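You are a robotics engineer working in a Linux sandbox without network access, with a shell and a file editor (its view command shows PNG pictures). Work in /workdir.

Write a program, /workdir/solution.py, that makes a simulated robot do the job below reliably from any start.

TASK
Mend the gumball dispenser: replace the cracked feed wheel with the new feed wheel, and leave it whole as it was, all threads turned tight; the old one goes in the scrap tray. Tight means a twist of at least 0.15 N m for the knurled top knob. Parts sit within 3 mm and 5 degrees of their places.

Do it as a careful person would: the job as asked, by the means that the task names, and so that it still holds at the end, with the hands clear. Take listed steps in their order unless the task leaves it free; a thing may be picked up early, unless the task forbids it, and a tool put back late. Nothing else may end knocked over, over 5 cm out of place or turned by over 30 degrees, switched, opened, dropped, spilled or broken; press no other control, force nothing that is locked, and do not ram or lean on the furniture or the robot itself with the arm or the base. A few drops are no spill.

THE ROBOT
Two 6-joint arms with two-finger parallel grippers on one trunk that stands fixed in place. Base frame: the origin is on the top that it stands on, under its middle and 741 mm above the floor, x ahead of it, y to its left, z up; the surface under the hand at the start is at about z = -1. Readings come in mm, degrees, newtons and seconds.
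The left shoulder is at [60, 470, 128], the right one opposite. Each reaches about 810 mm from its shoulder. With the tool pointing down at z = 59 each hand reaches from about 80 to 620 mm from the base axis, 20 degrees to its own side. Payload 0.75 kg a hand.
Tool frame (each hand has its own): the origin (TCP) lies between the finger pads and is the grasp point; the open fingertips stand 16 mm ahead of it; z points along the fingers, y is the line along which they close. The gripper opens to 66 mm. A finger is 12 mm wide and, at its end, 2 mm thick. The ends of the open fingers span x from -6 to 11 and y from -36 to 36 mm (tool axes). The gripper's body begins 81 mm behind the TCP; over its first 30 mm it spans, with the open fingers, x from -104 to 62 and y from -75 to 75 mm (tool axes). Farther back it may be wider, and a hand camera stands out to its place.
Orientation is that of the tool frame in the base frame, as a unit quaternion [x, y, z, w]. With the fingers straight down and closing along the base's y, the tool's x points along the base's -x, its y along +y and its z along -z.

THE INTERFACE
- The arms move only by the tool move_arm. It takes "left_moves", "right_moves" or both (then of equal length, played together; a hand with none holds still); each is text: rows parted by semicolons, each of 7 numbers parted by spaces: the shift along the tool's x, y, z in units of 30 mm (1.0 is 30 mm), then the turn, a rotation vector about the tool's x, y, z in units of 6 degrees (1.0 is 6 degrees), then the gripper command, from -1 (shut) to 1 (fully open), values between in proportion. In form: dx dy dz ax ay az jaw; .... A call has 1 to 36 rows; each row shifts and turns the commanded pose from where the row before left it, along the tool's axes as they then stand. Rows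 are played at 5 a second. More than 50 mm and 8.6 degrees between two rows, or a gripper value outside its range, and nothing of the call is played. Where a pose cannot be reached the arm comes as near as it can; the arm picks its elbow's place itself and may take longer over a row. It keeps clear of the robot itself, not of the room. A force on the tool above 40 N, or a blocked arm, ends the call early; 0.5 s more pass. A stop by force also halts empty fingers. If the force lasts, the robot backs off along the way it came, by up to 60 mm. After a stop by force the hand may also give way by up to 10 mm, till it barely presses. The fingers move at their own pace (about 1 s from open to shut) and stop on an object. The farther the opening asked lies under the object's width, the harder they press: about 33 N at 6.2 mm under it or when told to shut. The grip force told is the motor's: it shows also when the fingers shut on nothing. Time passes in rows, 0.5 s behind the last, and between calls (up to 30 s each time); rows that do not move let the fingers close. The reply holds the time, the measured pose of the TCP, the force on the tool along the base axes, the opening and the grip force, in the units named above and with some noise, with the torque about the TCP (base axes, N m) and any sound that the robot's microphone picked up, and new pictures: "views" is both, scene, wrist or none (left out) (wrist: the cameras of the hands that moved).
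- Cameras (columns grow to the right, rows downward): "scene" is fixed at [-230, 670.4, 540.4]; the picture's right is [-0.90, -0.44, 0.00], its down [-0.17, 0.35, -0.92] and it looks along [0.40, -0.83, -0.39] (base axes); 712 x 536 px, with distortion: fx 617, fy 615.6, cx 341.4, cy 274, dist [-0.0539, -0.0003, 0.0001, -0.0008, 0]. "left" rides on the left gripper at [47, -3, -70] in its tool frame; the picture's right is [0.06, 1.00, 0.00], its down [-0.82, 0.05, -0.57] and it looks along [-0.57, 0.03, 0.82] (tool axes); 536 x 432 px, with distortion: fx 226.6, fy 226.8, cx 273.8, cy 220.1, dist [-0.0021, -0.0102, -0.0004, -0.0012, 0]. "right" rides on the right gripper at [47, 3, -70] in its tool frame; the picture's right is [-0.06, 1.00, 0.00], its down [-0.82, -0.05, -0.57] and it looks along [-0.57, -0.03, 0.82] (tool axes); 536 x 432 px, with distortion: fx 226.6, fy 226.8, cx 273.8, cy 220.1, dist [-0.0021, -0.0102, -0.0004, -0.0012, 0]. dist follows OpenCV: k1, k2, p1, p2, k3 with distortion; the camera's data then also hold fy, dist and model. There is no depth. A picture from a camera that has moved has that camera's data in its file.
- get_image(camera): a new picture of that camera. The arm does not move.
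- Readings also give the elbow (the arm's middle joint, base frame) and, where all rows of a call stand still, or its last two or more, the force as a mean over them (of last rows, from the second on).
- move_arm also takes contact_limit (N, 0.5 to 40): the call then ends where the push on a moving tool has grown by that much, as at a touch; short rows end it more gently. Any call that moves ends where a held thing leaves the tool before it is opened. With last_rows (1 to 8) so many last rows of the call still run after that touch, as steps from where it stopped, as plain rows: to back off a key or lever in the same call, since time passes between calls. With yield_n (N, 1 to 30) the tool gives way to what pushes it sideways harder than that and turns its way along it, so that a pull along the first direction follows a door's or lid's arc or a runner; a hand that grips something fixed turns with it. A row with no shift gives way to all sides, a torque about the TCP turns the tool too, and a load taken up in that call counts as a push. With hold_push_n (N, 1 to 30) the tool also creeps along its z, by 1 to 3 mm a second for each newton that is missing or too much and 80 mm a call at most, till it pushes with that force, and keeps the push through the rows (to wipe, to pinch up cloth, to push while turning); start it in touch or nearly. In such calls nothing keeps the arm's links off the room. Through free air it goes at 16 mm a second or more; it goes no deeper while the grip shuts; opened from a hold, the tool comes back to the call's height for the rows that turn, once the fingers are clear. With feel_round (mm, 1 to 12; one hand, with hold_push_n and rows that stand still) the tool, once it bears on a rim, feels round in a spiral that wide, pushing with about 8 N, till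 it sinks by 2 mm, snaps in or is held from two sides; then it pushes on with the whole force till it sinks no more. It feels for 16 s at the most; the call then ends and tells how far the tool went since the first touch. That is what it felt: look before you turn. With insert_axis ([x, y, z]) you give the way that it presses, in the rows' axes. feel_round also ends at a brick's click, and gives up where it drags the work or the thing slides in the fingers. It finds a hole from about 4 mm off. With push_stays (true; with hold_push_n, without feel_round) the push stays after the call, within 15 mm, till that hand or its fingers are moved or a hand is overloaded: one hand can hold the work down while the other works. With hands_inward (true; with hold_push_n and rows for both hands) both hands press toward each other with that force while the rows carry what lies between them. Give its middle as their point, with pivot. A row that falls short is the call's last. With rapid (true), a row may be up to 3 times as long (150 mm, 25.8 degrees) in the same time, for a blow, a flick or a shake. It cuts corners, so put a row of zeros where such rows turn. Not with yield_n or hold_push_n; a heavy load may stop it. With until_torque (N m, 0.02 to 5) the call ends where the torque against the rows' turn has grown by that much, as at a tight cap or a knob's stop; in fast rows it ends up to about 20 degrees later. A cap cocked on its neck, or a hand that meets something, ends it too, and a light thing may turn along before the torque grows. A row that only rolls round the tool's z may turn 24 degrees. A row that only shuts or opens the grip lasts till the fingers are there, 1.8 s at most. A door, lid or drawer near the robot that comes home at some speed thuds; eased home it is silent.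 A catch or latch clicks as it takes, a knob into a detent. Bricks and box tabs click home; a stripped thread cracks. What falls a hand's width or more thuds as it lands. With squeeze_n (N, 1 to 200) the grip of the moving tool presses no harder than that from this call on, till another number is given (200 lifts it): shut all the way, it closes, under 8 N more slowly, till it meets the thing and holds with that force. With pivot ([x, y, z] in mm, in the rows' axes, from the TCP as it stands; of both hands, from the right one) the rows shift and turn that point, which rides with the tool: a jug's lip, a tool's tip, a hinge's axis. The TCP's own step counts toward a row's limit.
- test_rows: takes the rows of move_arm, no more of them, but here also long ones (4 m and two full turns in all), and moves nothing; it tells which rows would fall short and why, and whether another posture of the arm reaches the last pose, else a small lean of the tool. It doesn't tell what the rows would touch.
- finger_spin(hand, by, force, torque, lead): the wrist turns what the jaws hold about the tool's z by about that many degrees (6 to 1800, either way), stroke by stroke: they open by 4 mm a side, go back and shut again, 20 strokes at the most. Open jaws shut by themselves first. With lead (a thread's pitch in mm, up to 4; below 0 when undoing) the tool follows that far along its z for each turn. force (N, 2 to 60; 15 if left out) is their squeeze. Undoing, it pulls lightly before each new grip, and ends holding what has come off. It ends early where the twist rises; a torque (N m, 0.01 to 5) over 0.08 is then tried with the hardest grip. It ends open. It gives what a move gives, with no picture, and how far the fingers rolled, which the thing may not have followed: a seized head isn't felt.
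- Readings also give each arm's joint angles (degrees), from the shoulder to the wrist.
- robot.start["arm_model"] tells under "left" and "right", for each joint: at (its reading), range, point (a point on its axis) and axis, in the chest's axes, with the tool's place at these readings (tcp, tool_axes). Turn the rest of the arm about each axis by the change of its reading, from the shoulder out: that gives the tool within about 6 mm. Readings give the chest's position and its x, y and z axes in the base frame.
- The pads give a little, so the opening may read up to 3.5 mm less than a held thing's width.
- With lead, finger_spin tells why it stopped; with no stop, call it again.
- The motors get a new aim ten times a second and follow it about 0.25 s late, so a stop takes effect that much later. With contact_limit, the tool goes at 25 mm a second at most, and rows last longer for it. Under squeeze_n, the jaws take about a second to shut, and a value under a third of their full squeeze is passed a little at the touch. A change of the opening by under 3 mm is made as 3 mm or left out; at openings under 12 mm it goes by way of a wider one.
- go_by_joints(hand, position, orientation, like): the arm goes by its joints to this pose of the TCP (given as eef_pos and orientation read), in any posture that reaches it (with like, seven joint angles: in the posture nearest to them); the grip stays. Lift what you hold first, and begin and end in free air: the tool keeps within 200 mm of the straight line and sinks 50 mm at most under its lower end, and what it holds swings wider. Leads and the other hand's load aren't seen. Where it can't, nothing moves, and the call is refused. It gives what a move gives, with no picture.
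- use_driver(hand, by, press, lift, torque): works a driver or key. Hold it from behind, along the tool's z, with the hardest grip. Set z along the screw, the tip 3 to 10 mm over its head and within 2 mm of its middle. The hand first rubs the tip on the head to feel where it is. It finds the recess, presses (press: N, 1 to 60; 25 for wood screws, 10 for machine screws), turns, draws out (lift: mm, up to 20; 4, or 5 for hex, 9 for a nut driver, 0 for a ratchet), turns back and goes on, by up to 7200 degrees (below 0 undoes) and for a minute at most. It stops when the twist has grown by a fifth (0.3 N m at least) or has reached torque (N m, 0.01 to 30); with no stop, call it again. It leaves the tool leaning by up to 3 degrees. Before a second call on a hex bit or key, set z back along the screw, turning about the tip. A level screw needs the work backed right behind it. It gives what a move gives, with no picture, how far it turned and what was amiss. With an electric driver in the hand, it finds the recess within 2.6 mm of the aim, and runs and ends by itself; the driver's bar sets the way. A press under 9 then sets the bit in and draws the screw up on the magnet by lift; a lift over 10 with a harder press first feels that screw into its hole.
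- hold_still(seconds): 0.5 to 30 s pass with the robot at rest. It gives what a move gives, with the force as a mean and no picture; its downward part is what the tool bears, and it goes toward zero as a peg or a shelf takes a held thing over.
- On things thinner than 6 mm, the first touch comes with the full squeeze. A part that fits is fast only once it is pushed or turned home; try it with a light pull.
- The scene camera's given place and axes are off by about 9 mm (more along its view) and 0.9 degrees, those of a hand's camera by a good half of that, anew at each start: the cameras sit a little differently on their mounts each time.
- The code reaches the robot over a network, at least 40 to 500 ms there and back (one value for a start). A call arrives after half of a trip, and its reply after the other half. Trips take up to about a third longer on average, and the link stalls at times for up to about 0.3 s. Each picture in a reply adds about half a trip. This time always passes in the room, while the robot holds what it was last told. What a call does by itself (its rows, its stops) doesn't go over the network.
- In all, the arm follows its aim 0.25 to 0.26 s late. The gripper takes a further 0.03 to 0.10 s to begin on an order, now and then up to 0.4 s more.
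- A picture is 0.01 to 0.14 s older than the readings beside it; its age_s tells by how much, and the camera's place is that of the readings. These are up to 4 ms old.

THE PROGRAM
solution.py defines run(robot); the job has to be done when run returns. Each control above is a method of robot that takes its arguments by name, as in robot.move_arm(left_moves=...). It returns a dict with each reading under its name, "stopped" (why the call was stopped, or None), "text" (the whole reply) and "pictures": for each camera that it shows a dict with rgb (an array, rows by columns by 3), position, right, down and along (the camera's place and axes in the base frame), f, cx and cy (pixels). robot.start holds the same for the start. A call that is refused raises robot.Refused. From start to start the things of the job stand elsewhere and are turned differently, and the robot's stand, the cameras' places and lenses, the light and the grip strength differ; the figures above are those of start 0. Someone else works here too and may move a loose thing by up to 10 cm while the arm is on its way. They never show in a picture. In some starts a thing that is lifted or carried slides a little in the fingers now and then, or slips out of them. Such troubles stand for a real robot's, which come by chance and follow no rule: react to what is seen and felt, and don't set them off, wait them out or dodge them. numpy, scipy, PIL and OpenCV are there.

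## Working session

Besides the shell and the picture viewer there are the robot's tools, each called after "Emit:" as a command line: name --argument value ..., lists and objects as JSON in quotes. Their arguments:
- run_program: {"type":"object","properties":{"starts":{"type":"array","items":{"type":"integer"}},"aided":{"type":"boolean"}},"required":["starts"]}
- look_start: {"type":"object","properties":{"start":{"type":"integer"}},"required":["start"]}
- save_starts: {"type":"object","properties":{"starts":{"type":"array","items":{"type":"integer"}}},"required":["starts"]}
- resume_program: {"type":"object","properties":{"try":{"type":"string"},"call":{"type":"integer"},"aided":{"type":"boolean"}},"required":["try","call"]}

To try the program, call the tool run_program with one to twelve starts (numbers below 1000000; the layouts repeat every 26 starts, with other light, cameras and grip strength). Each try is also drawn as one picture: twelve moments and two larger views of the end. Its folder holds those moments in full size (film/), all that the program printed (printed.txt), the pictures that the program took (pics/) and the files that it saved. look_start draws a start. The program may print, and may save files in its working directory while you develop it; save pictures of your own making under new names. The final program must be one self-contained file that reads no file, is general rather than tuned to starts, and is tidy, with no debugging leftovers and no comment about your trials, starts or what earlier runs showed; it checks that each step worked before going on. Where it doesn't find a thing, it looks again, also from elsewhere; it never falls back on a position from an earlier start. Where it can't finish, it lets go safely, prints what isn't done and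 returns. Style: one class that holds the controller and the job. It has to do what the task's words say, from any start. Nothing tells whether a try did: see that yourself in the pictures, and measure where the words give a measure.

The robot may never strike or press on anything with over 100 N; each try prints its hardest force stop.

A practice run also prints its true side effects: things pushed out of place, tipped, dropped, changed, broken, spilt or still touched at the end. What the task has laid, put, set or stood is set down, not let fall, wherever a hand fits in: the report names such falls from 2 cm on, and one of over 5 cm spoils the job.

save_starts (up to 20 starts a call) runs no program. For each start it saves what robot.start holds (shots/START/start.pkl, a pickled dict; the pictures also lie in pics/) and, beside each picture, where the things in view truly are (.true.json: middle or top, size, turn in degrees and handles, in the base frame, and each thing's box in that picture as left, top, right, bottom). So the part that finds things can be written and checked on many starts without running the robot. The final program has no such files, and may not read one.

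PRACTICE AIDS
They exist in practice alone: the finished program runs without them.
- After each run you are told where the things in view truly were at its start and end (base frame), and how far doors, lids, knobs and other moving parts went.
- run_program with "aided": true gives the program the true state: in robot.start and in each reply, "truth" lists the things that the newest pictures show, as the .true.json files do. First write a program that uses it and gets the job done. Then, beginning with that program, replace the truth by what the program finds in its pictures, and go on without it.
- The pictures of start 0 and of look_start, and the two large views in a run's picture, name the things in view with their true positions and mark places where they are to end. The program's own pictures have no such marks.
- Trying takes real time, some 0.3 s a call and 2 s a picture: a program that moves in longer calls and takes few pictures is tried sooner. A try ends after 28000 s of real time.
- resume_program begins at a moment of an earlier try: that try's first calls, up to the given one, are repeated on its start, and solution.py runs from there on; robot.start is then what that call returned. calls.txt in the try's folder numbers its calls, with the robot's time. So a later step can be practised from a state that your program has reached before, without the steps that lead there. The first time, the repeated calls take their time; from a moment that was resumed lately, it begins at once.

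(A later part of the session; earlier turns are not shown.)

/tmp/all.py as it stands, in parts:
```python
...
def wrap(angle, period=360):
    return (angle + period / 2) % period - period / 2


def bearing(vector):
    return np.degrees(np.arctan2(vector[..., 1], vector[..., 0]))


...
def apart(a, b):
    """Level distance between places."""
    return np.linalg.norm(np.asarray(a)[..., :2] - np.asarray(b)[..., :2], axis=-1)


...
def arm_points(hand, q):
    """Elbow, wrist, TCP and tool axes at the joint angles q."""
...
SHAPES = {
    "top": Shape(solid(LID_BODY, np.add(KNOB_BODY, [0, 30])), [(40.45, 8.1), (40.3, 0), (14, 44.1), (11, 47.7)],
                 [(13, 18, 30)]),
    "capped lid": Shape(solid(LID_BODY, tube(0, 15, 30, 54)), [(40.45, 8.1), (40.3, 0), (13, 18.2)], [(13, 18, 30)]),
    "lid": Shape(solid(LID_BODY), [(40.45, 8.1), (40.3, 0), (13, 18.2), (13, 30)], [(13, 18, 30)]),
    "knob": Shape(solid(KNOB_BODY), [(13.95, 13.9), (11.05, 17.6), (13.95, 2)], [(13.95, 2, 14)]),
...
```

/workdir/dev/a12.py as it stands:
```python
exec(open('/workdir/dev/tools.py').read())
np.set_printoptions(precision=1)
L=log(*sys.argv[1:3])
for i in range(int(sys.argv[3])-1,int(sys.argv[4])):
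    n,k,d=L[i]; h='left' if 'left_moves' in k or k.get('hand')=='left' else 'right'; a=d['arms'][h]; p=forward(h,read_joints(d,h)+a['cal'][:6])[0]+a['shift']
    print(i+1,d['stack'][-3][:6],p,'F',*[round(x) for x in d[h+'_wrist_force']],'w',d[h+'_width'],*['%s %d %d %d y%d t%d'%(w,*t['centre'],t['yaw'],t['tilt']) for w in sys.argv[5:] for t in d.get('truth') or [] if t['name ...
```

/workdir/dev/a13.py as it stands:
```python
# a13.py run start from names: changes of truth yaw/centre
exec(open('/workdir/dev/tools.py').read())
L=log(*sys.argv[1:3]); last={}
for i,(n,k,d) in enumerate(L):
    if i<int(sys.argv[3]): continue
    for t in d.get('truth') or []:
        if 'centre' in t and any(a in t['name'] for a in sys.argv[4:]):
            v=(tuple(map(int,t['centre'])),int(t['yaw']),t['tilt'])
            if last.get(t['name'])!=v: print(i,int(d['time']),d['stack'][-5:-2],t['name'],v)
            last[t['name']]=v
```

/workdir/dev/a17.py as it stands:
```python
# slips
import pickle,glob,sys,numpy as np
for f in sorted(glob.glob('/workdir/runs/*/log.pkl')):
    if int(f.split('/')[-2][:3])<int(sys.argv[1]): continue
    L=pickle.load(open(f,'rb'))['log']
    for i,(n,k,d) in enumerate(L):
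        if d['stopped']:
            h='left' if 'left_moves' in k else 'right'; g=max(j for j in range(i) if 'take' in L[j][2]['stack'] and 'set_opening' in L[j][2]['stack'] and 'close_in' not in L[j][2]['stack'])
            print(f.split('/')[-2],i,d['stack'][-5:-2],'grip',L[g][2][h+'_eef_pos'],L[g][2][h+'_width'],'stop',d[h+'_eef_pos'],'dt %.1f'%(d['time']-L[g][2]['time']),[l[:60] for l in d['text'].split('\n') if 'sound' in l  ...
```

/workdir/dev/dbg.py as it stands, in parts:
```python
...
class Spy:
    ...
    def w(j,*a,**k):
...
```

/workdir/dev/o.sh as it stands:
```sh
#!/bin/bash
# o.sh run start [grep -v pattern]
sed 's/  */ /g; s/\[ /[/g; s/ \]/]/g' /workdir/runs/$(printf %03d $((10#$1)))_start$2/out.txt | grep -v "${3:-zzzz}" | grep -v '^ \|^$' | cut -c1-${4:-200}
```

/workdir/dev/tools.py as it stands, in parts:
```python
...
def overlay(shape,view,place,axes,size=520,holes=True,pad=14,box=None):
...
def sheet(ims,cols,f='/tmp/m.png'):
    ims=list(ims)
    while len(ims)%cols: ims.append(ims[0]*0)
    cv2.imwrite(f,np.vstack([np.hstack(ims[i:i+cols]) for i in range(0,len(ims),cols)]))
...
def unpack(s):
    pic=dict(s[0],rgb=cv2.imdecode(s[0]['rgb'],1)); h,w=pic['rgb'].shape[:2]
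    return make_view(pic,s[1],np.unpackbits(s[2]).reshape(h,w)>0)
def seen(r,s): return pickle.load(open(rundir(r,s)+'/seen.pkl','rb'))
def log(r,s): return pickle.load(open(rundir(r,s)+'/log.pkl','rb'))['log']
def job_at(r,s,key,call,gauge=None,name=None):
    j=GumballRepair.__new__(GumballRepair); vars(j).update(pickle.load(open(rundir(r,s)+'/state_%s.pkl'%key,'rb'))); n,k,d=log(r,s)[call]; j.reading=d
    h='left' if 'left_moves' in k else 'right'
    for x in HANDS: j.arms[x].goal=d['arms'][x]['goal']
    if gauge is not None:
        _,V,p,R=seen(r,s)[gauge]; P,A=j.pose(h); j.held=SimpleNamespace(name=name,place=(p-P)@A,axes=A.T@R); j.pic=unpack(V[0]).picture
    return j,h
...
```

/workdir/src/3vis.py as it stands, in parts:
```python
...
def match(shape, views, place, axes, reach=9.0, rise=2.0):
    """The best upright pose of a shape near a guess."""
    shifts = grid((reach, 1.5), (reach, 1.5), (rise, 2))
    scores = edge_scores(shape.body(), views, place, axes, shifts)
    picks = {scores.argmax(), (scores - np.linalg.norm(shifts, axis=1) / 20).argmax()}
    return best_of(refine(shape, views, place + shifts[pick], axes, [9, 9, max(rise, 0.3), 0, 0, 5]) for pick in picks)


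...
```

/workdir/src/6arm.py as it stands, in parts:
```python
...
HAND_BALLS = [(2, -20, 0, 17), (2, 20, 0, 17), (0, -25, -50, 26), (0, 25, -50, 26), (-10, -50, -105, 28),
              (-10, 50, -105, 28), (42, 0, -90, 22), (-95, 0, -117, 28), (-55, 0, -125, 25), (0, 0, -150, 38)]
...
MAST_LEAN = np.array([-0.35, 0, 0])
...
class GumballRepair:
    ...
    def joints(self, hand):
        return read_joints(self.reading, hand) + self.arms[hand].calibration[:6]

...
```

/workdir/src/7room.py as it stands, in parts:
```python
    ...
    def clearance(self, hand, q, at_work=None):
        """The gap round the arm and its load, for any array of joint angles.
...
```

Emit:
run_program --starts '[2,3,4,7,9,10,11,12,13,14]' --aided true

```text
start 2: the program ran to its end; ended at 1393 s after 711 calls; force stops 0; side effects: none; picture: runs/023_start2/film.png
truly, at the start (base frame, mm): red machine base middle [283.0, -81.0, 111.0], turned -120.0 degrees; new feed wheel middle [127.0, -103.0, 12.0], turned -23.0 degrees; brush plate middle [285.0, -82.0, 102.0], turned -120.0 degrees; gumball globe middle [285.0, -82.0, 139.0], turned -120.0 degrees; globe lid middle [285.0, -82.0, 202.0], turned -120.0 degrees; knurled top knob middle [285.0, -82.0, 226.0], turned -120.0 degrees; cracked feed wheel middle [285.0, -82.0, 100.0], turned -120.0 degrees; scrap tray top [160.0, 164.0, 1.0], turned 24.0 degrees; scrap tray middle [160.0, 164.0, 11.0], turned -66.0 degrees; leaflet middle [369.0, -481.0, 129.0], turned -90.0 degrees; gumball refill jar middle [493.0, 310.0, 62.0], turned -91.0 degrees
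truly, at the end (base frame, mm): red machine base middle [281.0, -82.0, 111.0], turned -121.0 degrees; new feed wheel middle [284.0, -83.0, 100.0], turned -2.0 degrees; brush plate middle [283.0, -82.0, 102.0], turned -122.0 degrees; gumball globe middle [283.0, -84.0, 139.0], turned -121.0 degrees; globe lid middle [283.0, -83.0, 202.0], turned -129.0 degrees; knurled top knob middle [283.0, -83.0, 226.0], turned 171.0 degrees; cracked feed wheel middle [160.0, 162.0, 16.0], turned 129.0 degrees; scrap tray top [160.0, 164.0, 1.0], turned 24.0 degrees; leaflet middle [369.0, -481.0, 129.0], turned -90.0 degrees; gumball refill jar middle [493.0, 310.0, 62.0], turned -91.0 degrees
Trouble: the plate is not in line with the outlet.
The dispenser is mended.

start 3: the program ran to its end; ended at 1103 s after 631 calls; force stops 0; side effects: none; picture: runs/023_start3/film.png
truly, at the start (base frame, mm): red machine base middle [173.0, -200.0, 107.0], turned -83.0 degrees; new feed wheel middle [-22.0, -304.0, 8.0], turned 164.0 degrees; brush plate middle [175.0, -199.0, 98.0], turned -83.0 degrees; gumball globe middle [175.0, -199.0, 135.0], turned -83.0 degrees; globe lid middle [175.0, -199.0, 198.0], turned -83.0 degrees; knurled top knob middle [175.0, -199.0, 222.0], turned -83.0 degrees; cracked feed wheel middle [175.0, -199.0, 96.0], turned -83.0 degrees; scrap tray top [97.0, 218.0, -3.0], turned -15.0 degrees; leaflet middle [409.0, -454.0, 126.0], turned -90.0 degrees; gumball refill jar middle [462.0, 259.0, 58.0], turned -94.0 degrees
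truly, at the end (base frame, mm): red machine base middle [174.0, -200.0, 107.0], turned -84.0 degrees; new feed wheel middle [177.0, -199.0, 96.0], turned -83.0 degrees; brush plate middle [177.0, -200.0, 98.0], turned -83.0 degrees; gumball globe middle [177.0, -200.0, 135.0], turned -88.0 degrees; globe lid middle [177.0, -199.0, 198.0], turned -88.0 degrees; knurled top knob middle [177.0, -199.0, 222.0], turned 10.0 degrees; cracked feed wheel middle [98.0, 221.0, 12.0], turned 17.0 degrees; scrap tray top [97.0, 219.0, -3.0], turned -15.0 degrees; leaflet middle [409.0, -454.0, 126.0], turned -90.0 degrees; gumball refill jar middle [462.0, 259.0, 58.0], turned -94.0 degrees; scrap tray middle [97.0, 219.0, 7.0], turned -105.0 degrees
The dispenser is mended.

start 4: the program ran to its end; ended at 1241 s after 640 calls; force stops 0; side effects: none; picture: runs/023_start4/film.png
truly, at the start (base frame, mm): red machine base middle [214.0, -30.0, 111.0], turned -42.0 degrees; new feed wheel middle [66.0, -308.0, 12.0], turned 103.0 degrees; brush plate middle [216.0, -28.0, 102.0], turned -42.0 degrees; gumball globe middle [216.0, -28.0, 139.0], turned -42.0 degrees; globe lid middle [216.0, -28.0, 202.0], turned -42.0 degrees; knurled top knob middle [216.0, -28.0, 226.0], turned -42.0 degrees; cracked feed wheel middle [216.0, -28.0, 100.0], turned -42.0 degrees; scrap tray top [171.0, 157.0, 1.0], turned 9.0 degrees; scrap tray middle [171.0, 157.0, 11.0], turned -81.0 degrees; gumball refill jar middle [433.0, 356.0, 62.0], turned -84.0 degrees; leaflet middle [465.0, -380.0, 130.0], turned -91.0 degrees
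truly, at the end (base frame, mm): red machine base middle [214.0, -30.0, 111.0], turned -42.0 degrees; new feed wheel middle [215.0, -29.0, 100.0], turned -40.0 degrees; brush plate middle [215.0, -30.0, 102.0], turned -42.0 degrees; gumball globe middle [214.0, -28.0, 139.0], turned -43.0 degrees; globe lid middle [215.0, -28.0, 202.0], turned -48.0 degrees; knurled top knob middle [216.0, -28.0, 226.0], turned -167.0 degrees; cracked feed wheel middle [171.0, 155.0, 16.0], turned -73.0 degrees; scrap tray top [171.0, 157.0, 1.0], turned 9.0 degrees; leaflet middle [465.0, -380.0, 130.0], turned -91.0 degrees; gumball refill jar middle [433.0, 356.0, 62.0], turned -84.0 degrees
The dispenser is mended.

start 7: the program ran to its end; ended at 1054 s after 599 calls; force stops 0; side effects: none; picture: runs/023_start7/film.png
truly, at the start (base frame, mm): red machine base middle [206.0, 12.0, 112.0], turned -98.0 degrees; new feed wheel middle [18.0, -196.0, 13.0], turned -18.0 degrees; brush plate middle [209.0, 12.0, 103.0], turned -98.0 degrees; gumball globe middle [209.0, 12.0, 140.0], turned -98.0 degrees; globe lid middle [209.0, 12.0, 203.0], turned -98.0 degrees; knurled top knob middle [209.0, 12.0, 227.0], turned -98.0 degrees; cracked feed wheel middle [209.0, 12.0, 101.0], turned -98.0 degrees; scrap tray top [217.0, 298.0, 2.0], turned 34.0 degrees; leaflet middle [395.0, -405.0, 130.0], turned -79.0 degrees; scrap tray middle [217.0, 298.0, 12.0], turned -56.0 degrees; gumball refill jar middle [525.0, 340.0, 63.0], turned -94.0 degrees
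truly, at the end (base frame, mm): red machine base middle [206.0, 13.0, 112.0], turned -98.0 degrees; new feed wheel middle [209.0, 13.0, 101.0], turned -98.0 degrees; brush plate middle [208.0, 12.0, 103.0], turned -97.0 degrees; gumball globe middle [208.0, 14.0, 140.0], turned -97.0 degrees; globe lid middle [209.0, 13.0, 203.0], turned -95.0 degrees; knurled top knob middle [209.0, 13.0, 227.0], turned 105.0 degrees; cracked feed wheel middle [218.0, 299.0, 17.0], turned 101.0 degrees; scrap tray top [217.0, 298.0, 2.0], turned 34.0 degrees; leaflet middle [395.0, -405.0, 130.0], turned -79.0 degrees; gumball refill jar middle [525.0, 340.0, 63.0], turned -94.0 degrees; scrap tray middle [217.0, 298.0, 12.0], turned -56.0 degrees
The dispenser is mended.

start 9: the program ran to its end; ended at 1534 s after 770 calls; force stops 0; side effects: none; picture: runs/023_start9/film.png
truly, at the start (base frame, mm): red machine base middle [179.0, -71.0, 111.0], turned -115.0 degrees; new feed wheel middle [121.0, -207.0, 12.0], turned -2.0 degrees; brush plate middle [182.0, -72.0, 102.0], turned -115.0 degrees; gumball globe middle [182.0, -72.0, 139.0], turned -115.0 degrees; globe lid middle [182.0, -72.0, 202.0], turned -115.0 degrees; knurled top knob middle [182.0, -72.0, 226.0], turned -115.0 degrees; cracked feed wheel middle [182.0, -72.0, 100.0], turned -115.0 degrees; scrap tray top [183.0, 204.0, 1.0], turned -15.0 degrees; scrap tray middle [183.0, 204.0, 11.0], turned -105.0 degrees; gumball refill jar middle [507.0, 254.0, 62.0], turned -96.0 degrees; leaflet middle [383.0, -546.0, 129.0], turned -85.0 degrees
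truly, at the end (base frame, mm): red machine base middle [179.0, -71.0, 111.0], turned -115.0 degrees; new feed wheel middle [181.0, -72.0, 100.0], turned 4.0 degrees; brush plate middle [181.0, -73.0, 102.0], turned -119.0 degrees; gumball globe middle [183.0, -72.0, 139.0], turned -115.0 degrees; globe lid middle [182.0, -72.0, 202.0], turned 109.0 degrees; knurled top knob middle [182.0, -72.0, 226.0], turned 175.0 degrees; cracked feed wheel middle [184.0, 204.0, 16.0], turned 44.0 degrees; scrap tray top [183.0, 204.0, 1.0], turned -15.0 degrees; leaflet middle [383.0, -546.0, 129.0], turned -85.0 degrees; gumball refill jar middle [507.0, 254.0, 62.0], turned -96.0 degrees; scrap tray middle [183.0, 204.0, 11.0], turned -105.0 degrees
Trouble: the arm stopped short: stopped in row 11 (right hand): the held thing left the tool; the commanded pose is now the measured one.
Trouble: the arm stopped short: stopped in row 1 (right hand): the held thing left the tool; the commanded pose is now the measured one.
Trouble: the arm stopped short: stopped in row 1 (right hand): the held thing left the tool; the commanded pose is now the measured one.
The dispenser is mended.

start 10: the program ran to its end; ended at 1403 s after 621 calls; force stops 0; side effects: none; picture: runs/023_start10/film.png
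truly, at the start (base frame, mm): red machine base middle [240.0, -18.0, 109.0], turned -87.0 degrees; new feed wheel middle [196.0, -300.0, 10.0], turned -145.0 degrees; brush plate middle [243.0, -17.0, 100.0], turned -87.0 degrees; gumball globe middle [243.0, -17.0, 137.0], turned -87.0 degrees; globe lid middle [243.0, -17.0, 200.0], turned -87.0 degrees; knurled top knob middle [243.0, -17.0, 223.0], turned -87.0 degrees; cracked feed wheel middle [243.0, -17.0, 98.0], turned -87.0 degrees; scrap tray top [51.0, 177.0, -1.0], turned 6.0 degrees; gumball refill jar middle [466.0, 333.0, 60.0], turned -84.0 degrees; scrap tray middle [51.0, 177.0, 9.0], turned -84.0 degrees
truly, at the end (base frame, mm): red machine base middle [240.0, -19.0, 109.0], turned -87.0 degrees; new feed wheel middle [243.0, -18.0, 98.0], turned 153.0 degrees; brush plate middle [242.0, -18.0, 100.0], turned -88.0 degrees; gumball globe middle [242.0, -18.0, 137.0], turned -86.0 degrees; globe lid middle [243.0, -18.0, 199.0], turned -90.0 degrees; knurled top knob middle [243.0, -18.0, 223.0], turned 24.0 degrees; cracked feed wheel middle [50.0, 178.0, 14.0], turned -158.0 degrees; scrap tray top [51.0, 177.0, -1.0], turned 6.0 degrees; gumball refill jar middle [466.0, 333.0, 60.0], turned -84.0 degrees; leaflet middle [539.0, -450.0, 127.0], turned -76.0 degrees
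The dispenser is mended.

start 11: the program ran to its end; ended at 1411 s after 747 calls; force stops 0; side effects: none; picture: runs/023_start11/film.png
truly, at the start (base frame, mm): red machine base middle [5.0, 134.0, 112.0], turned -98.0 degrees; new feed wheel middle [114.0, -179.0, 13.0], turned -12.0 degrees; brush plate middle [8.0, 134.0, 103.0], turned -98.0 degrees; gumball globe middle [8.0, 134.0, 140.0], turned -98.0 degrees; globe lid middle [8.0, 134.0, 203.0], turned -98.0 degrees; knurled top knob middle [8.0, 134.0, 227.0], turned -98.0 degrees; cracked feed wheel middle [8.0, 134.0, 101.0], turned -98.0 degrees; scrap tray top [52.0, 287.0, 2.0], turned -8.0 degrees; leaflet middle [310.0, -267.0, 131.0], turned -84.0 degrees; gumball refill jar middle [421.0, 487.0, 63.0], turned -94.0 degrees; scrap tray middle [52.0, 287.0, 12.0], turned -98.0 degrees
truly, at the end (base frame, mm): red machine base middle [4.0, 136.0, 112.0], turned -99.0 degrees; new feed wheel middle [6.0, 136.0, 101.0], turned 145.0 degrees; brush plate middle [6.0, 135.0, 103.0], turned -93.0 degrees; gumball globe middle [6.0, 136.0, 140.0], turned -99.0 degrees; globe lid middle [7.0, 136.0, 203.0], turned -101.0 degrees; knurled top knob middle [7.0, 135.0, 227.0], turned -127.0 degrees; cracked feed wheel middle [51.0, 287.0, 17.0], turned 94.0 degrees; scrap tray top [52.0, 287.0, 2.0], turned -8.0 degrees; gumball refill jar middle [421.0, 487.0, 63.0], turned -94.0 degrees; leaflet middle [310.0, -267.0, 131.0], turned -84.0 degrees; scrap tray middle [52.0, 287.0, 12.0], turned -98.0 degrees
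Trouble: the arm stopped short: out of reach.
The dispenser is mended.

start 12: the program ran to its end; ended at 1357 s after 737 calls; force stops 0; side effects: none; picture: runs/023_start12/film.png
truly, at the start (base frame, mm): red machine base middle [182.0, -33.0, 113.0], turned -101.0 degrees; new feed wheel middle [121.0, -207.0, 14.0], turned -174.0 degrees; brush plate middle [185.0, -34.0, 104.0], turned -101.0 degrees; gumball globe middle [185.0, -34.0, 141.0], turned -101.0 degrees; globe lid middle [185.0, -34.0, 204.0], turned -101.0 degrees; knurled top knob middle [185.0, -34.0, 227.0], turned -101.0 degrees; cracked feed wheel middle [185.0, -34.0, 102.0], turned -101.0 degrees; scrap tray top [134.0, 236.0, 3.0], turned -9.0 degrees; leaflet middle [401.0, -376.0, 131.0], turned -93.0 degrees; gumball refill jar middle [388.0, 304.0, 64.0], turned -89.0 degrees; scrap tray middle [134.0, 236.0, 13.0], turned -99.0 degrees
truly, at the end (base frame, mm): red machine base middle [183.0, -33.0, 113.0], turned -101.0 degrees; new feed wheel middle [185.0, -34.0, 102.0], turned -101.0 degrees; brush plate middle [185.0, -33.0, 104.0], turned -100.0 degrees; gumball globe middle [184.0, -33.0, 141.0], turned -101.0 degrees; globe lid middle [185.0, -33.0, 203.0], turned -110.0 degrees; knurled top knob middle [185.0, -33.0, 227.0], turned 120.0 degrees; cracked feed wheel middle [136.0, 235.0, 18.0], turned 58.0 degrees; scrap tray top [134.0, 236.0, 3.0], turned -9.0 degrees; leaflet middle [401.0, -376.0, 131.0], turned -93.0 degrees; gumball refill jar middle [388.0, 304.0, 64.0], turned -89.0 degrees; scrap tray middle [134.0, 236.0, 13.0], turned -99.0 degrees
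Trouble: the arm stopped short: stopped in row 20 (left hand): the held thing left the tool; the commanded pose is now the measured one.
The dispenser is mended.

start 13: the program ran to its end; ended at 1302 s after 627 calls; force stops 0; side effects: none; picture: runs/023_start13/film.png
truly, at the start (base frame, mm): red machine base middle [178.0, -16.0, 110.0], turned -71.0 degrees; new feed wheel middle [70.0, -324.0, 11.0], turned 136.0 degrees; brush plate middle [180.0, -15.0, 101.0], turned -71.0 degrees; gumball globe middle [180.0, -15.0, 138.0], turned -71.0 degrees; globe lid middle [180.0, -15.0, 201.0], turned -71.0 degrees; knurled top knob middle [180.0, -15.0, 225.0], turned -71.0 degrees; cracked feed wheel middle [180.0, -15.0, 99.0], turned -71.0 degrees; scrap tray top [131.0, 202.0, 0.0], turned 40.0 degrees; leaflet middle [417.0, -404.0, 129.0], turned -95.0 degrees; gumball refill jar middle [410.0, 371.0, 61.0], turned -88.0 degrees; scrap tray middle [131.0, 202.0, 10.0], turned -50.0 degrees
truly, at the end (base frame, mm): red machine base middle [178.0, -17.0, 110.0], turned -72.0 degrees; new feed wheel middle [181.0, -16.0, 99.0], turned 49.0 degrees; brush plate middle [181.0, -16.0, 101.0], turned -71.0 degrees; gumball globe middle [179.0, -16.0, 138.0], turned -72.0 degrees; globe lid middle [180.0, -16.0, 201.0], turned -73.0 degrees; knurled top knob middle [180.0, -16.0, 225.0], turned -135.0 degrees; cracked feed wheel middle [131.0, 201.0, 15.0], turned -120.0 degrees; scrap tray top [131.0, 202.0, 0.0], turned 40.0 degrees; leaflet middle [417.0, -404.0, 129.0], turned -95.0 degrees; gumball refill jar middle [410.0, 371.0, 61.0], turned -88.0 degrees; scrap tray middle [131.0, 202.0, 10.0], turned -50.0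 degrees
The dispenser is mended.

start 14: the program ran to its end; ended at 1097 s after 644 calls; force stops 0; side effects: none; picture: runs/023_start14/film.png
truly, at the start (base frame, mm): red machine base middle [261.0, -152.0, 108.0], turned -131.0 degrees; new feed wheel middle [115.0, -278.0, 9.0], turned -111.0 degrees; brush plate middle [263.0, -153.0, 99.0], turned -131.0 degrees; gumball globe middle [263.0, -153.0, 136.0], turned -131.0 degrees; globe lid middle [263.0, -153.0, 199.0], turned -131.0 degrees; knurled top knob middle [263.0, -153.0, 223.0], turned -131.0 degrees; cracked feed wheel middle [263.0, -153.0, 97.0], turned -131.0 degrees; scrap tray top [211.0, 159.0, -2.0], turned -21.0 degrees; gumball refill jar middle [459.0, 382.0, 59.0], turned -83.0 degrees; leaflet middle [510.0, -389.0, 126.0], turned -81.0 degrees
truly, at the end (base frame, mm): red machine base middle [262.0, -152.0, 108.0], turned -131.0 degrees; new feed wheel middle [264.0, -154.0, 97.0], turned -135.0 degrees; brush plate middle [264.0, -153.0, 99.0], turned -137.0 degrees; gumball globe middle [263.0, -154.0, 136.0], turned -130.0 degrees; globe lid middle [263.0, -154.0, 199.0], turned -128.0 degrees; knurled top knob middle [264.0, -154.0, 223.0], turned -4.0 degrees; cracked feed wheel middle [210.0, 162.0, 13.0], turned 161.0 degrees; scrap tray top [211.0, 159.0, -2.0], turned -21.0 degrees; gumball refill jar middle [459.0, 382.0, 59.0], turned -83.0 degrees; leaflet middle [510.0, -389.0, 126.0], turned -81.0 degrees; scrap tray middle [211.0, 159.0, 8.0], turned -111.0 degrees
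The dispenser is mended.
```

```bash
cd /workdir && python3 dev/sum.py 23; python3 dev/a15.py 23 | grep -v '\[\]'; python3 dev/a17.py 23
```

```text
2 t1392 n711 wheel-1 plate-1 gap 6.14 0.52 | -56 2 3 4 4 3 5 3 4 9 19 28 29
     [421] ..XX put_on Mishap('the plate is not in line with the outlet')
     [423] SEARCH plate
3 t1103 n631 wheel+1 plate+1 gap 6.40 0.06 | 6 9 6 8 3 8 4 8 5 2 7 4 6 17 18 25 29 27
4 t1240 n640 wheel+2 plate+0 gap 5.60 0.54 | 0 2 0 5 -1 0 3 3 3 4 7 11 17 18 20 29 33
7 t1053 n599 wheel+0 plate+1 gap 6.75 0.70 |  3 7 15 12 20 21 32 26 24 18 16 -1 30 35
9 t1533 n770 wheel-1 plate-4 gap 6.27 0.57 | -35 4 1 4 3 5 4 16 21 22 26 31 34
     [146] ....XX play Mishap('the arm stopped short: stopped in row 11 (right hand): the held thing left the tool; the commanded pose 
     [148] SEARCH lid
     [431] ....XX play Mishap('the arm stopped short: stopped in row 1 (right hand): the held thing left the tool; the commanded pose i
     [437] SEARCH plate
     [487] ....XX play Mishap('the arm stopped short: stopped in row 1 (right hand): the held thing left the tool; the commanded pose i
     [493] SEARCH plate
10 t1403 n621 wheel+0 plate-1 gap 6.59 1.20 | -28 6 4 4 1 -2 12 18 19 25 26 28 30
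11 t1410 n747 wheel+4 plate+6 gap 7.16 0.98 | 5 3 2 1 2 3 5 4 1 14 12 19 22 25 5 33 38
     [346] ....XX play Mishap('the arm stopped short: out of reach')
     [350] ..XX play Mishap('the arm stopped short: out of reach')
     [354] ..XX play Mishap('the arm stopped short: out of reach')
     [358] ..XX play Mishap('the arm stopped short: out of reach')
     [362] ..XX play Mishap('the arm stopped short: out of reach')
     [362] SEARCH new wheel
12 t1356 n737 wheel+0 plate+1 gap 6.03 0.59 | 2 1 -1 -2 7 24 19 19 24 8 19 26 21 27 30
     [524] .....XX play Mishap('the arm stopped short: stopped in row 20 (left hand): the held thing left the tool; the commanded pose 
     [526] SEARCH lid
13 t1302 n627 wheel+1 plate+1 gap 5.91 0.93 | 51 1 3 6 6 4 3 7 15 20 24 25 28 21 38 38
14 t1097 n644 wheel-4 plate-6 gap 5.94 0.75 | -48 4 6 6 3 4 3 7 18 22 26 33 25 37 39
     MOVED 465 globe lid [ 312. -378.    9.] [ 238. -346.    9.] 0
     MOVED 466 globe lid [ 238. -346.    9.] [ 229. -342.    9.] 0
023_start14 {'old': 60, 'new': 63} [(615, 'new', -7, 'play')]
023_start4 {'old': 64, 'new': 74} [(486, 'new', -2, 'play')]
023_start9 {'old': 59, 'new': 59} [(672, 'new', -3, 'play')]
023_start12 522 ['carry_over', 'look_round', 'travel'] grip [400.4, 96.7, 40.1] 23.5 stop [294.3, 67.0, 331.8] dt 22.1 ['heard: thud']
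023_start9 144 ['bring', 'put_down', 'travel'] grip [173.3, -58.2, 230.0] 25.2 stop [245.0, -15.4, 319.0] dt 7.7 ['heard: thud']
023_start9 429 ['bring', 'put_on', 'settle'] grip [-37.1, -200.9, 18.6] 28.7 stop [160.9, -54.9, 153.2] dt 34.7 []
023_start9 485 ['bring', 'put_on', 'settle'] grip [180.2, -65.6, 112.6] 28.4 stop [180.0, -64.5, 151.9] dt 37.0 []
```

```bash
cd /workdir && grep -h -o "heard: [a-z ]*" runs/02[0-3]*/out.txt | sort | uniq -c; python3 dev/a12.py 23 9 425 431 plate | tr -s ' '; python3 dev/a12.py 23 9 480 486 plate | tr -s ' ';  dev/o.sh 23 9 zzz 140 | grep '^\[4[12].\].*\(gauge\|plan\)\|^\[4[67].\].*\(gauge\|plan\|found\)'; dev/o.sh 23 11 zzz 420 | grep -B3 -m1 XX; python3 dev/a13.py 23 11 430 plate | tail -5 | cut -c1-110; python3 dev/a12.py 23 14 613 617 plate base | tr -s ' '
```

```text
      3 heard: thud stopped in row 
425 snap [172.1 -72.2 269.5] F -1 9 3 w 28.4 plate 183 -72 252 y-120 t0
426 line [170.6 -71.4 153.1] F -2 1 3 w 28.1 plate 182 -70 130 y-117 t1
427 settle [170.5 -73.1 150.5] F -1 -1 1 w 28.0 plate 182 -72 128 y-117 t2
428 settle [171.6 -73.6 149.8] F -1 -2 2 w 28.0 plate 183 -73 127 y-117 t2
429 settle [172.4 -72.9 151. ] F 0 -1 2 w 14.1 plate 183 -71 102 y-118 t0
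430 settle [172.4 -72.7 150.9] F 2 1 -3 w 5.8 plate 183 -71 102 y-118 t0
431 play [172.5 -72.7 151. ] F 2 -2 -4 w 5.8 plate 183 -71 102 y-118 t0
480 snap [328.3 -71.8 239.7] F 8 8 3 w 28.1 plate 333 -68 217 y-131 t1
481 travel [ 135.3 -230. 242.9] F 4 6 2 w 28.1 plate 141 -229 220 y-111 t1
482 snap [ 135.3 -230. 242.9] F 4 6 3 w 28.1 plate 141 -229 220 y-111 t1
483 travel [176.8 -74. 266.3] F 6 9 4 w 28.1 plate 181 -73 244 y-111 t1
484 snap [176.8 -74. 266.3] F 6 9 4 w 28.1 plate 181 -73 244 y-111 t1
485 line [177.6 -73.1 158.1] F 2 0 4 w 27.9 plate 182 -71 132 y-116 t2
486 settle [177.3 -73.5 157.6] F -1 1 -1 w 5.7 plate 182 -71 102 y-116 t0
[418] ..gauge#46 [14.6 -0. 22.1] d [-0.1 0.4 -0.4] [-0. 0.5 0.] lean 0.72 s 0.71 w 28.70
[425] ..gauge#48 [14.3 -0.1 22.4] d [-0.3 -0.1 0.3] [3.4 0.1 3.7] lean 0.23 s 0.75 w 28.40
[463] found {yaw:155.28 place:[176.6 -70.4 92.3]} (new wheel plate)
[463] .plan {hand:right tilt:40 azimuth:140 target:seat place:[174.9 -71.5 92.4] yaw:154.73 cost:3.07}
[477] ..gauge#51 [15.2 -0. 21.6] d [0.2 0.5 -1.3] [1.7 0.3 2.7] lean 0.91 s 0.79 w 28.40
[334] ..gauge#39 [17.9 0.2 27.2] d [0.2 0.1 -0.2] [0. 0.7 0.5] lean 0.53 s 0.77 w 18.60
[342] ..lower 1.53 8 side 1.15 lag 5.03 [5. 7.4 11.7 3.6] F (3 4 9 14 -5) end [0.3 -0.3 3.]
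[345] .... !! move_arm (right hand out of reach, approached as far as the arm can: row 3 (row 3: the arm would meet the robot's body; short by 4.0 mm and 0.0 degrees)) None
[346] ....XX play Mishap('the arm stopped short: out of reach')
514 1002 ['put_on', 'lower', 'line'] brush plate ((7, 133, 103), -94, 0)
515 1003 ['let_go', 'draw_back', 'set_opening'] brush plate ((7, 133, 103), -93, 0)
641 1243 ['put_on', 'lower', 'line'] brush plate ((6, 135, 103), -93, 0)
672 1295 ['attempt', 'tighten', 'wind'] brush plate ((6, 136, 103), -93, 0)
674 1297 ['tighten', 'release_knob', 'set_opening'] brush plate ((6, 135, 103), -93, 0)
613 grip_k [ 266.7 -155.8 229. ] F 2 2 1 w 41.7 plate 262 -153 99 y-130 t0 base 262 -152 108 y-131 t0
614 settle [ 266.4 -156.1 231.4] F -3 -4 -6 w 41.7 plate 262 -153 99 y-130 t0 base 262 -152 108 y-131 t0
615 set_op [ 266.3 -156. 232.3] F -3 -4 0 w 26.9 plate 262 -153 99 y-130 t0 base 262 -152 108 y-131 t0
616 press [ 266.4 -156.1 232.3] F 3 2 13 w 26.9 plate 264 -153 99 y-137 t0 base 262 -152 108 y-131 t0
617 wind [ 266.4 -156.1 232.3] F 1 2 14 w 26.9 plate 264 -153 99 y-137 t0 base 262 -152 108 y-131 t0
```

```bash
cd /workdir && cat > dev/a18.py <<'EOF'
exec(open('/workdir/dev/tools.py').read())
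import re
for d in sorted(glob.glob('/workdir/runs/%03d_*'%int(sys.argv[1]))):
    s=d.split('start')[1]; L=log(sys.argv[1],s); S=seen(sys.argv[1],s); out=[]; new=False
    for l in open(d+'/out.txt'):
        new|='STATE new_seat' in l
        m=re.match(r'\[(\d+)\] \.*match#(\d+)',l)
        if not m: continue
        nm,V,p,R=S[int(m[2])]; c=int(m[1]); T={}
        if not nm.startswith('base') or 'yaw 0.00' in l or 'yaw -0.00' in l: continue
        for _,k,e in L[:c]: T.update({t['name']:t for t in e.get('truth') or [] if 'centre' in t})
        t=T[{'base':'red machine base','base with plate':'brush plate','base with wheel':('cracked','new')[new]+' feed wheel'}[nm]]
        out.append('%s%s%d %.1f'%('lr'['right_moves' in k],nm.split()[-1][0].upper(),len(V),wrap(bearing(R[:,0])-t['yaw']+90,SHAPES[nm].period)))
    print(s,'|'.join(out))
EOF
python3 dev/a18.py 23; dev/o.sh 23 11 zzz 130 | sed -n '/STATE new_seat/,/STATE globe_seat/p' | grep 'plan\|match\|truth\|lower\|found'
```

```text
10 rP1 1.0|lW1 0.6|lW2 0.5|rB2 1.2|rW1 1.2|rW2 0.1|rP1 1.9
11 lP1 0.0|lW1 -1.4|lW2 -1.3|rB2 0.4|lW1 0.5|lW2 0.2|lB2 2.7|lW1 -0.6|lW2 -0.3|lP1 -3.1
12 rP1 -0.6|rP1 -0.4|rP2 -0.7|lW1 0.1|rB2 0.1|rW1 -0.1|rW2 -0.1|rP1 1.8
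13 lP1 -0.7|lP1 -0.3|lP2 -0.6|lW1 -0.1|lW2 -0.2|rB2 0.7|rW1 -0.4|lW2 -0.0|lP1 -1.0
14 rP1 0.4|rP1 0.3|rP2 0.4|rW1 0.2|rW2 0.3|rB2 1.1|rW1 -0.1|rW2 0.3|rP1 -1.6
2 lP1 1.4|lP1 1.2|lP2 0.3|lW1 -0.2|lW2 -0.1|rB2 0.5|rW1 -0.2|lW2 0.5|lP1 -3.2|rP1 -0.8|rP2 -0.6|rW2 0.8|rP1 3.0
3 rP1 0.5|rP1 0.7|rP2 0.6|rW1 -0.3|rW2 -0.2|rB2 1.9|rW1 -0.9|rW2 -0.3|rP1 1.2
4 lP1 -0.6|lP1 -0.4|lP2 -0.6|lW1 0.1|lW2 -0.1|rB2 -0.3|rW1 -0.1|lW2 0.2|lP1 0.1
7 lP1 -0.0|lW1 1.0|rB2 0.7|rW1 -0.0|lW2 1.1|lP1 -1.3
9 rP1 -1.5|rP1 -1.8|rP2 -1.8|lW1 -0.3|lW2 -0.3|rB2 -1.1|rW1 -1.2|rW2 0.7|rP1 2.4|rP2 2.5|rW2 -0.5|rP1 2.4|rP2 2.5|rW2 -0.4|rP1 1.1
[267] .plan {hand:right tilt:35 azimuth:310 target:seat place:[9.9 136.3 84.7] yaw:170.68 cost:5.83}
[274] ....match#32 wheel 1 d [-0.8 0.5 0.7] yaw 0.29 s 0.84
[276] ....match#33 wheel 2 d [0.2 0. -0.2] yaw 0.01 s 0.85
[289] ...match#35 base 2 d [-1.4 0.7 -0.9] yaw 1.76 s 0.63
[308] ..lower -1.56 9 side 1.47 lag 3.68 [3.7 2.6 1. 1.4] F (6 5 5 5 6) end [0.7 0.3 -1.6]
[333] ..lower -0.90 24 side 2.38 lag 6.57 [5.2 5.7 4.9 6.1] F (6 5 5 4 5) end [0.2 0.1 -0.9]
[342] ..lower 1.53 8 side 1.15 lag 5.03 [5. 7.4 11.7 3.6] F (3 4 9 14 -5) end [0.3 -0.3 3.]
[346] truth (base [5. 135. 112.] -99 0) (new [8. 135. 101.] 142 0)
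[350] truth (base [5. 135. 112.] -99 0) (new [8. 135. 101.] 142 0)
[354] truth (base [5. 135. 112.] -99 0) (new [8. 135. 101.] 142 0)
[358] truth (base [5. 135. 112.] -99 0) (new [8. 135. 101.] 142 0)
[388] found {place:[9.6 137.5 84.6] yaw:170.57} (new wheel)
[388] truth (base [5. 135. 112.] -99 0) (new [8. 135. 101.] 142 0)
[388] .plan {hand:left tilt:40 azimuth:180 target:seat place:[8.4 137.1 83.8] yaw:172.44 cost:2.35}
[392] ....match#40 base with wheel 1 d [0.1 -0.2 0.5] yaw 0.09 s 0.72
[394] ....match#41 base with wheel 2 d [-0. -0.2 0.1] yaw -0.32 s 0.72
[406] ...match#43 base 2 d [0.2 -0.5 -0.9] yaw 1.54 s 0.78
[424] ..lower -2.02 14 side 0.87 lag 1.76 [1.7 1.2 1.2 1.3] F (3 4 3 3 2) end [-0.5 0.6 -2.]
[460] ..lower -0.21 35 side 0.79 lag 2.24 [1. 2. 2. 2.1] F (3 4 4 4 4) end [0. -0.2 -0.2]
[471] ..lower 1.44 10 side 0.89 lag 2.26 [1.7 3.4 6.2 1.4] F (5 4 11 14 -4) end [-0.2 -0.1 1.4]
[476] ..match#48 base with wheel 1 d [-0.2 0.2 1.] yaw 0.28 s 0.74
[476] truth (base [5. 135. 112.] -99 0) (new [7. 133. 101.] 145 0)
[476] .plan {hand:left tilt:40 azimuth:30 target:seat place:[8.7 136.2 91.4] yaw:173.74 cost:2.63}
[481] ....match#49 plate 1 d [-0. 0.3 -0.2] yaw 0.44 s 0.68
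[483] ....match#50 plate 2 d [-0. -0. -0.1] yaw -0.70 s 0.68
[495] ...match#52 base with wheel 2 d [0.5 -0.1 1.3] yaw 0.91 s 0.77
[515] ..lower -0.15 15 side 1.06 lag 0.97 [1. 3.3 5.9 1.3] F (3 6 11 19 -4) end [-0.3 -0.5 -0.2]
[520] ..match#55 base with plate 1 d [-0.5 0.7 0.3] yaw -0.40 s 0.71
[520] truth (base [5. 135. 112.] -99 0) (plate [7. 133. 103.] -93 0)
```

```bash
cd /workdir && python3 - <<'EOF'
exec(open('/workdir/dev/tools.py').read())
for c in (342,344,349):
    j,h=job_at(23,11,'new_seat',c); q=j.joints('right'); e,w,p,R=arm_points('right',q)
    pr=[(p+R@pt,r) for *pt,r in HAND_BALLS]+[(w+s*(e-w),36) for s in (0,.1,.2,.3,.4,.55,.7,1)]
    print(q.round(),e.round(),w.round(),p.round(),[int(apart(x,MAST_LEAN*max(x[2]-100,0))-19-r) for x,r in pr],j.clearance('right',q))
ims=[]
for s in (11,3,9,10):
    for nm,V,p,R in seen(23,s):
        if nm=='base': last=V,p,R
    V,p,R=last
    for v in V: ims.append(overlay(SHAPES['base'],unpack(v),p,R,300,pad=6,box=[(x,y,88) for x in(5,42) for y in(-18,18)]))
sheet(ims,4)
EOF
```

```text
[ 92.  30.  74.  11.  40. -20.] [  51. -267.  357.] [ 39.  23. 281.] [  8. 139. 121.] [111, 96, 86, 59, 100, 26, 36, 111, 84, 38, 49, 51, 60, 75, 94, 128, 166, 246] -11.143557784255478
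[ 92.  24.  79.  11.  42. -20.] [  54. -293.  378.] [ 43.  -1. 312.] [ 13. 114. 151.] [91, 71, 74, 38, 98, 8, 35, 97, 75, 42, 62, 69, 82, 100, 121, 156, 194, 274] 6.365954943443825
[ 92.  24.  79.  11.  42. -20.] [  54. -293.  378.] [ 44.  -1. 312.] [ 13. 113. 150.] [90, 70, 74, 37, 98, 7, 35, 97, 75, 42, 62, 69, 82, 100, 121, 156, 194, 274] 6.062546054558915<string>:85: DeprecationWarning: Pickle, copy, and deepcopy support will be removed from itertools in Python 3.14.
```

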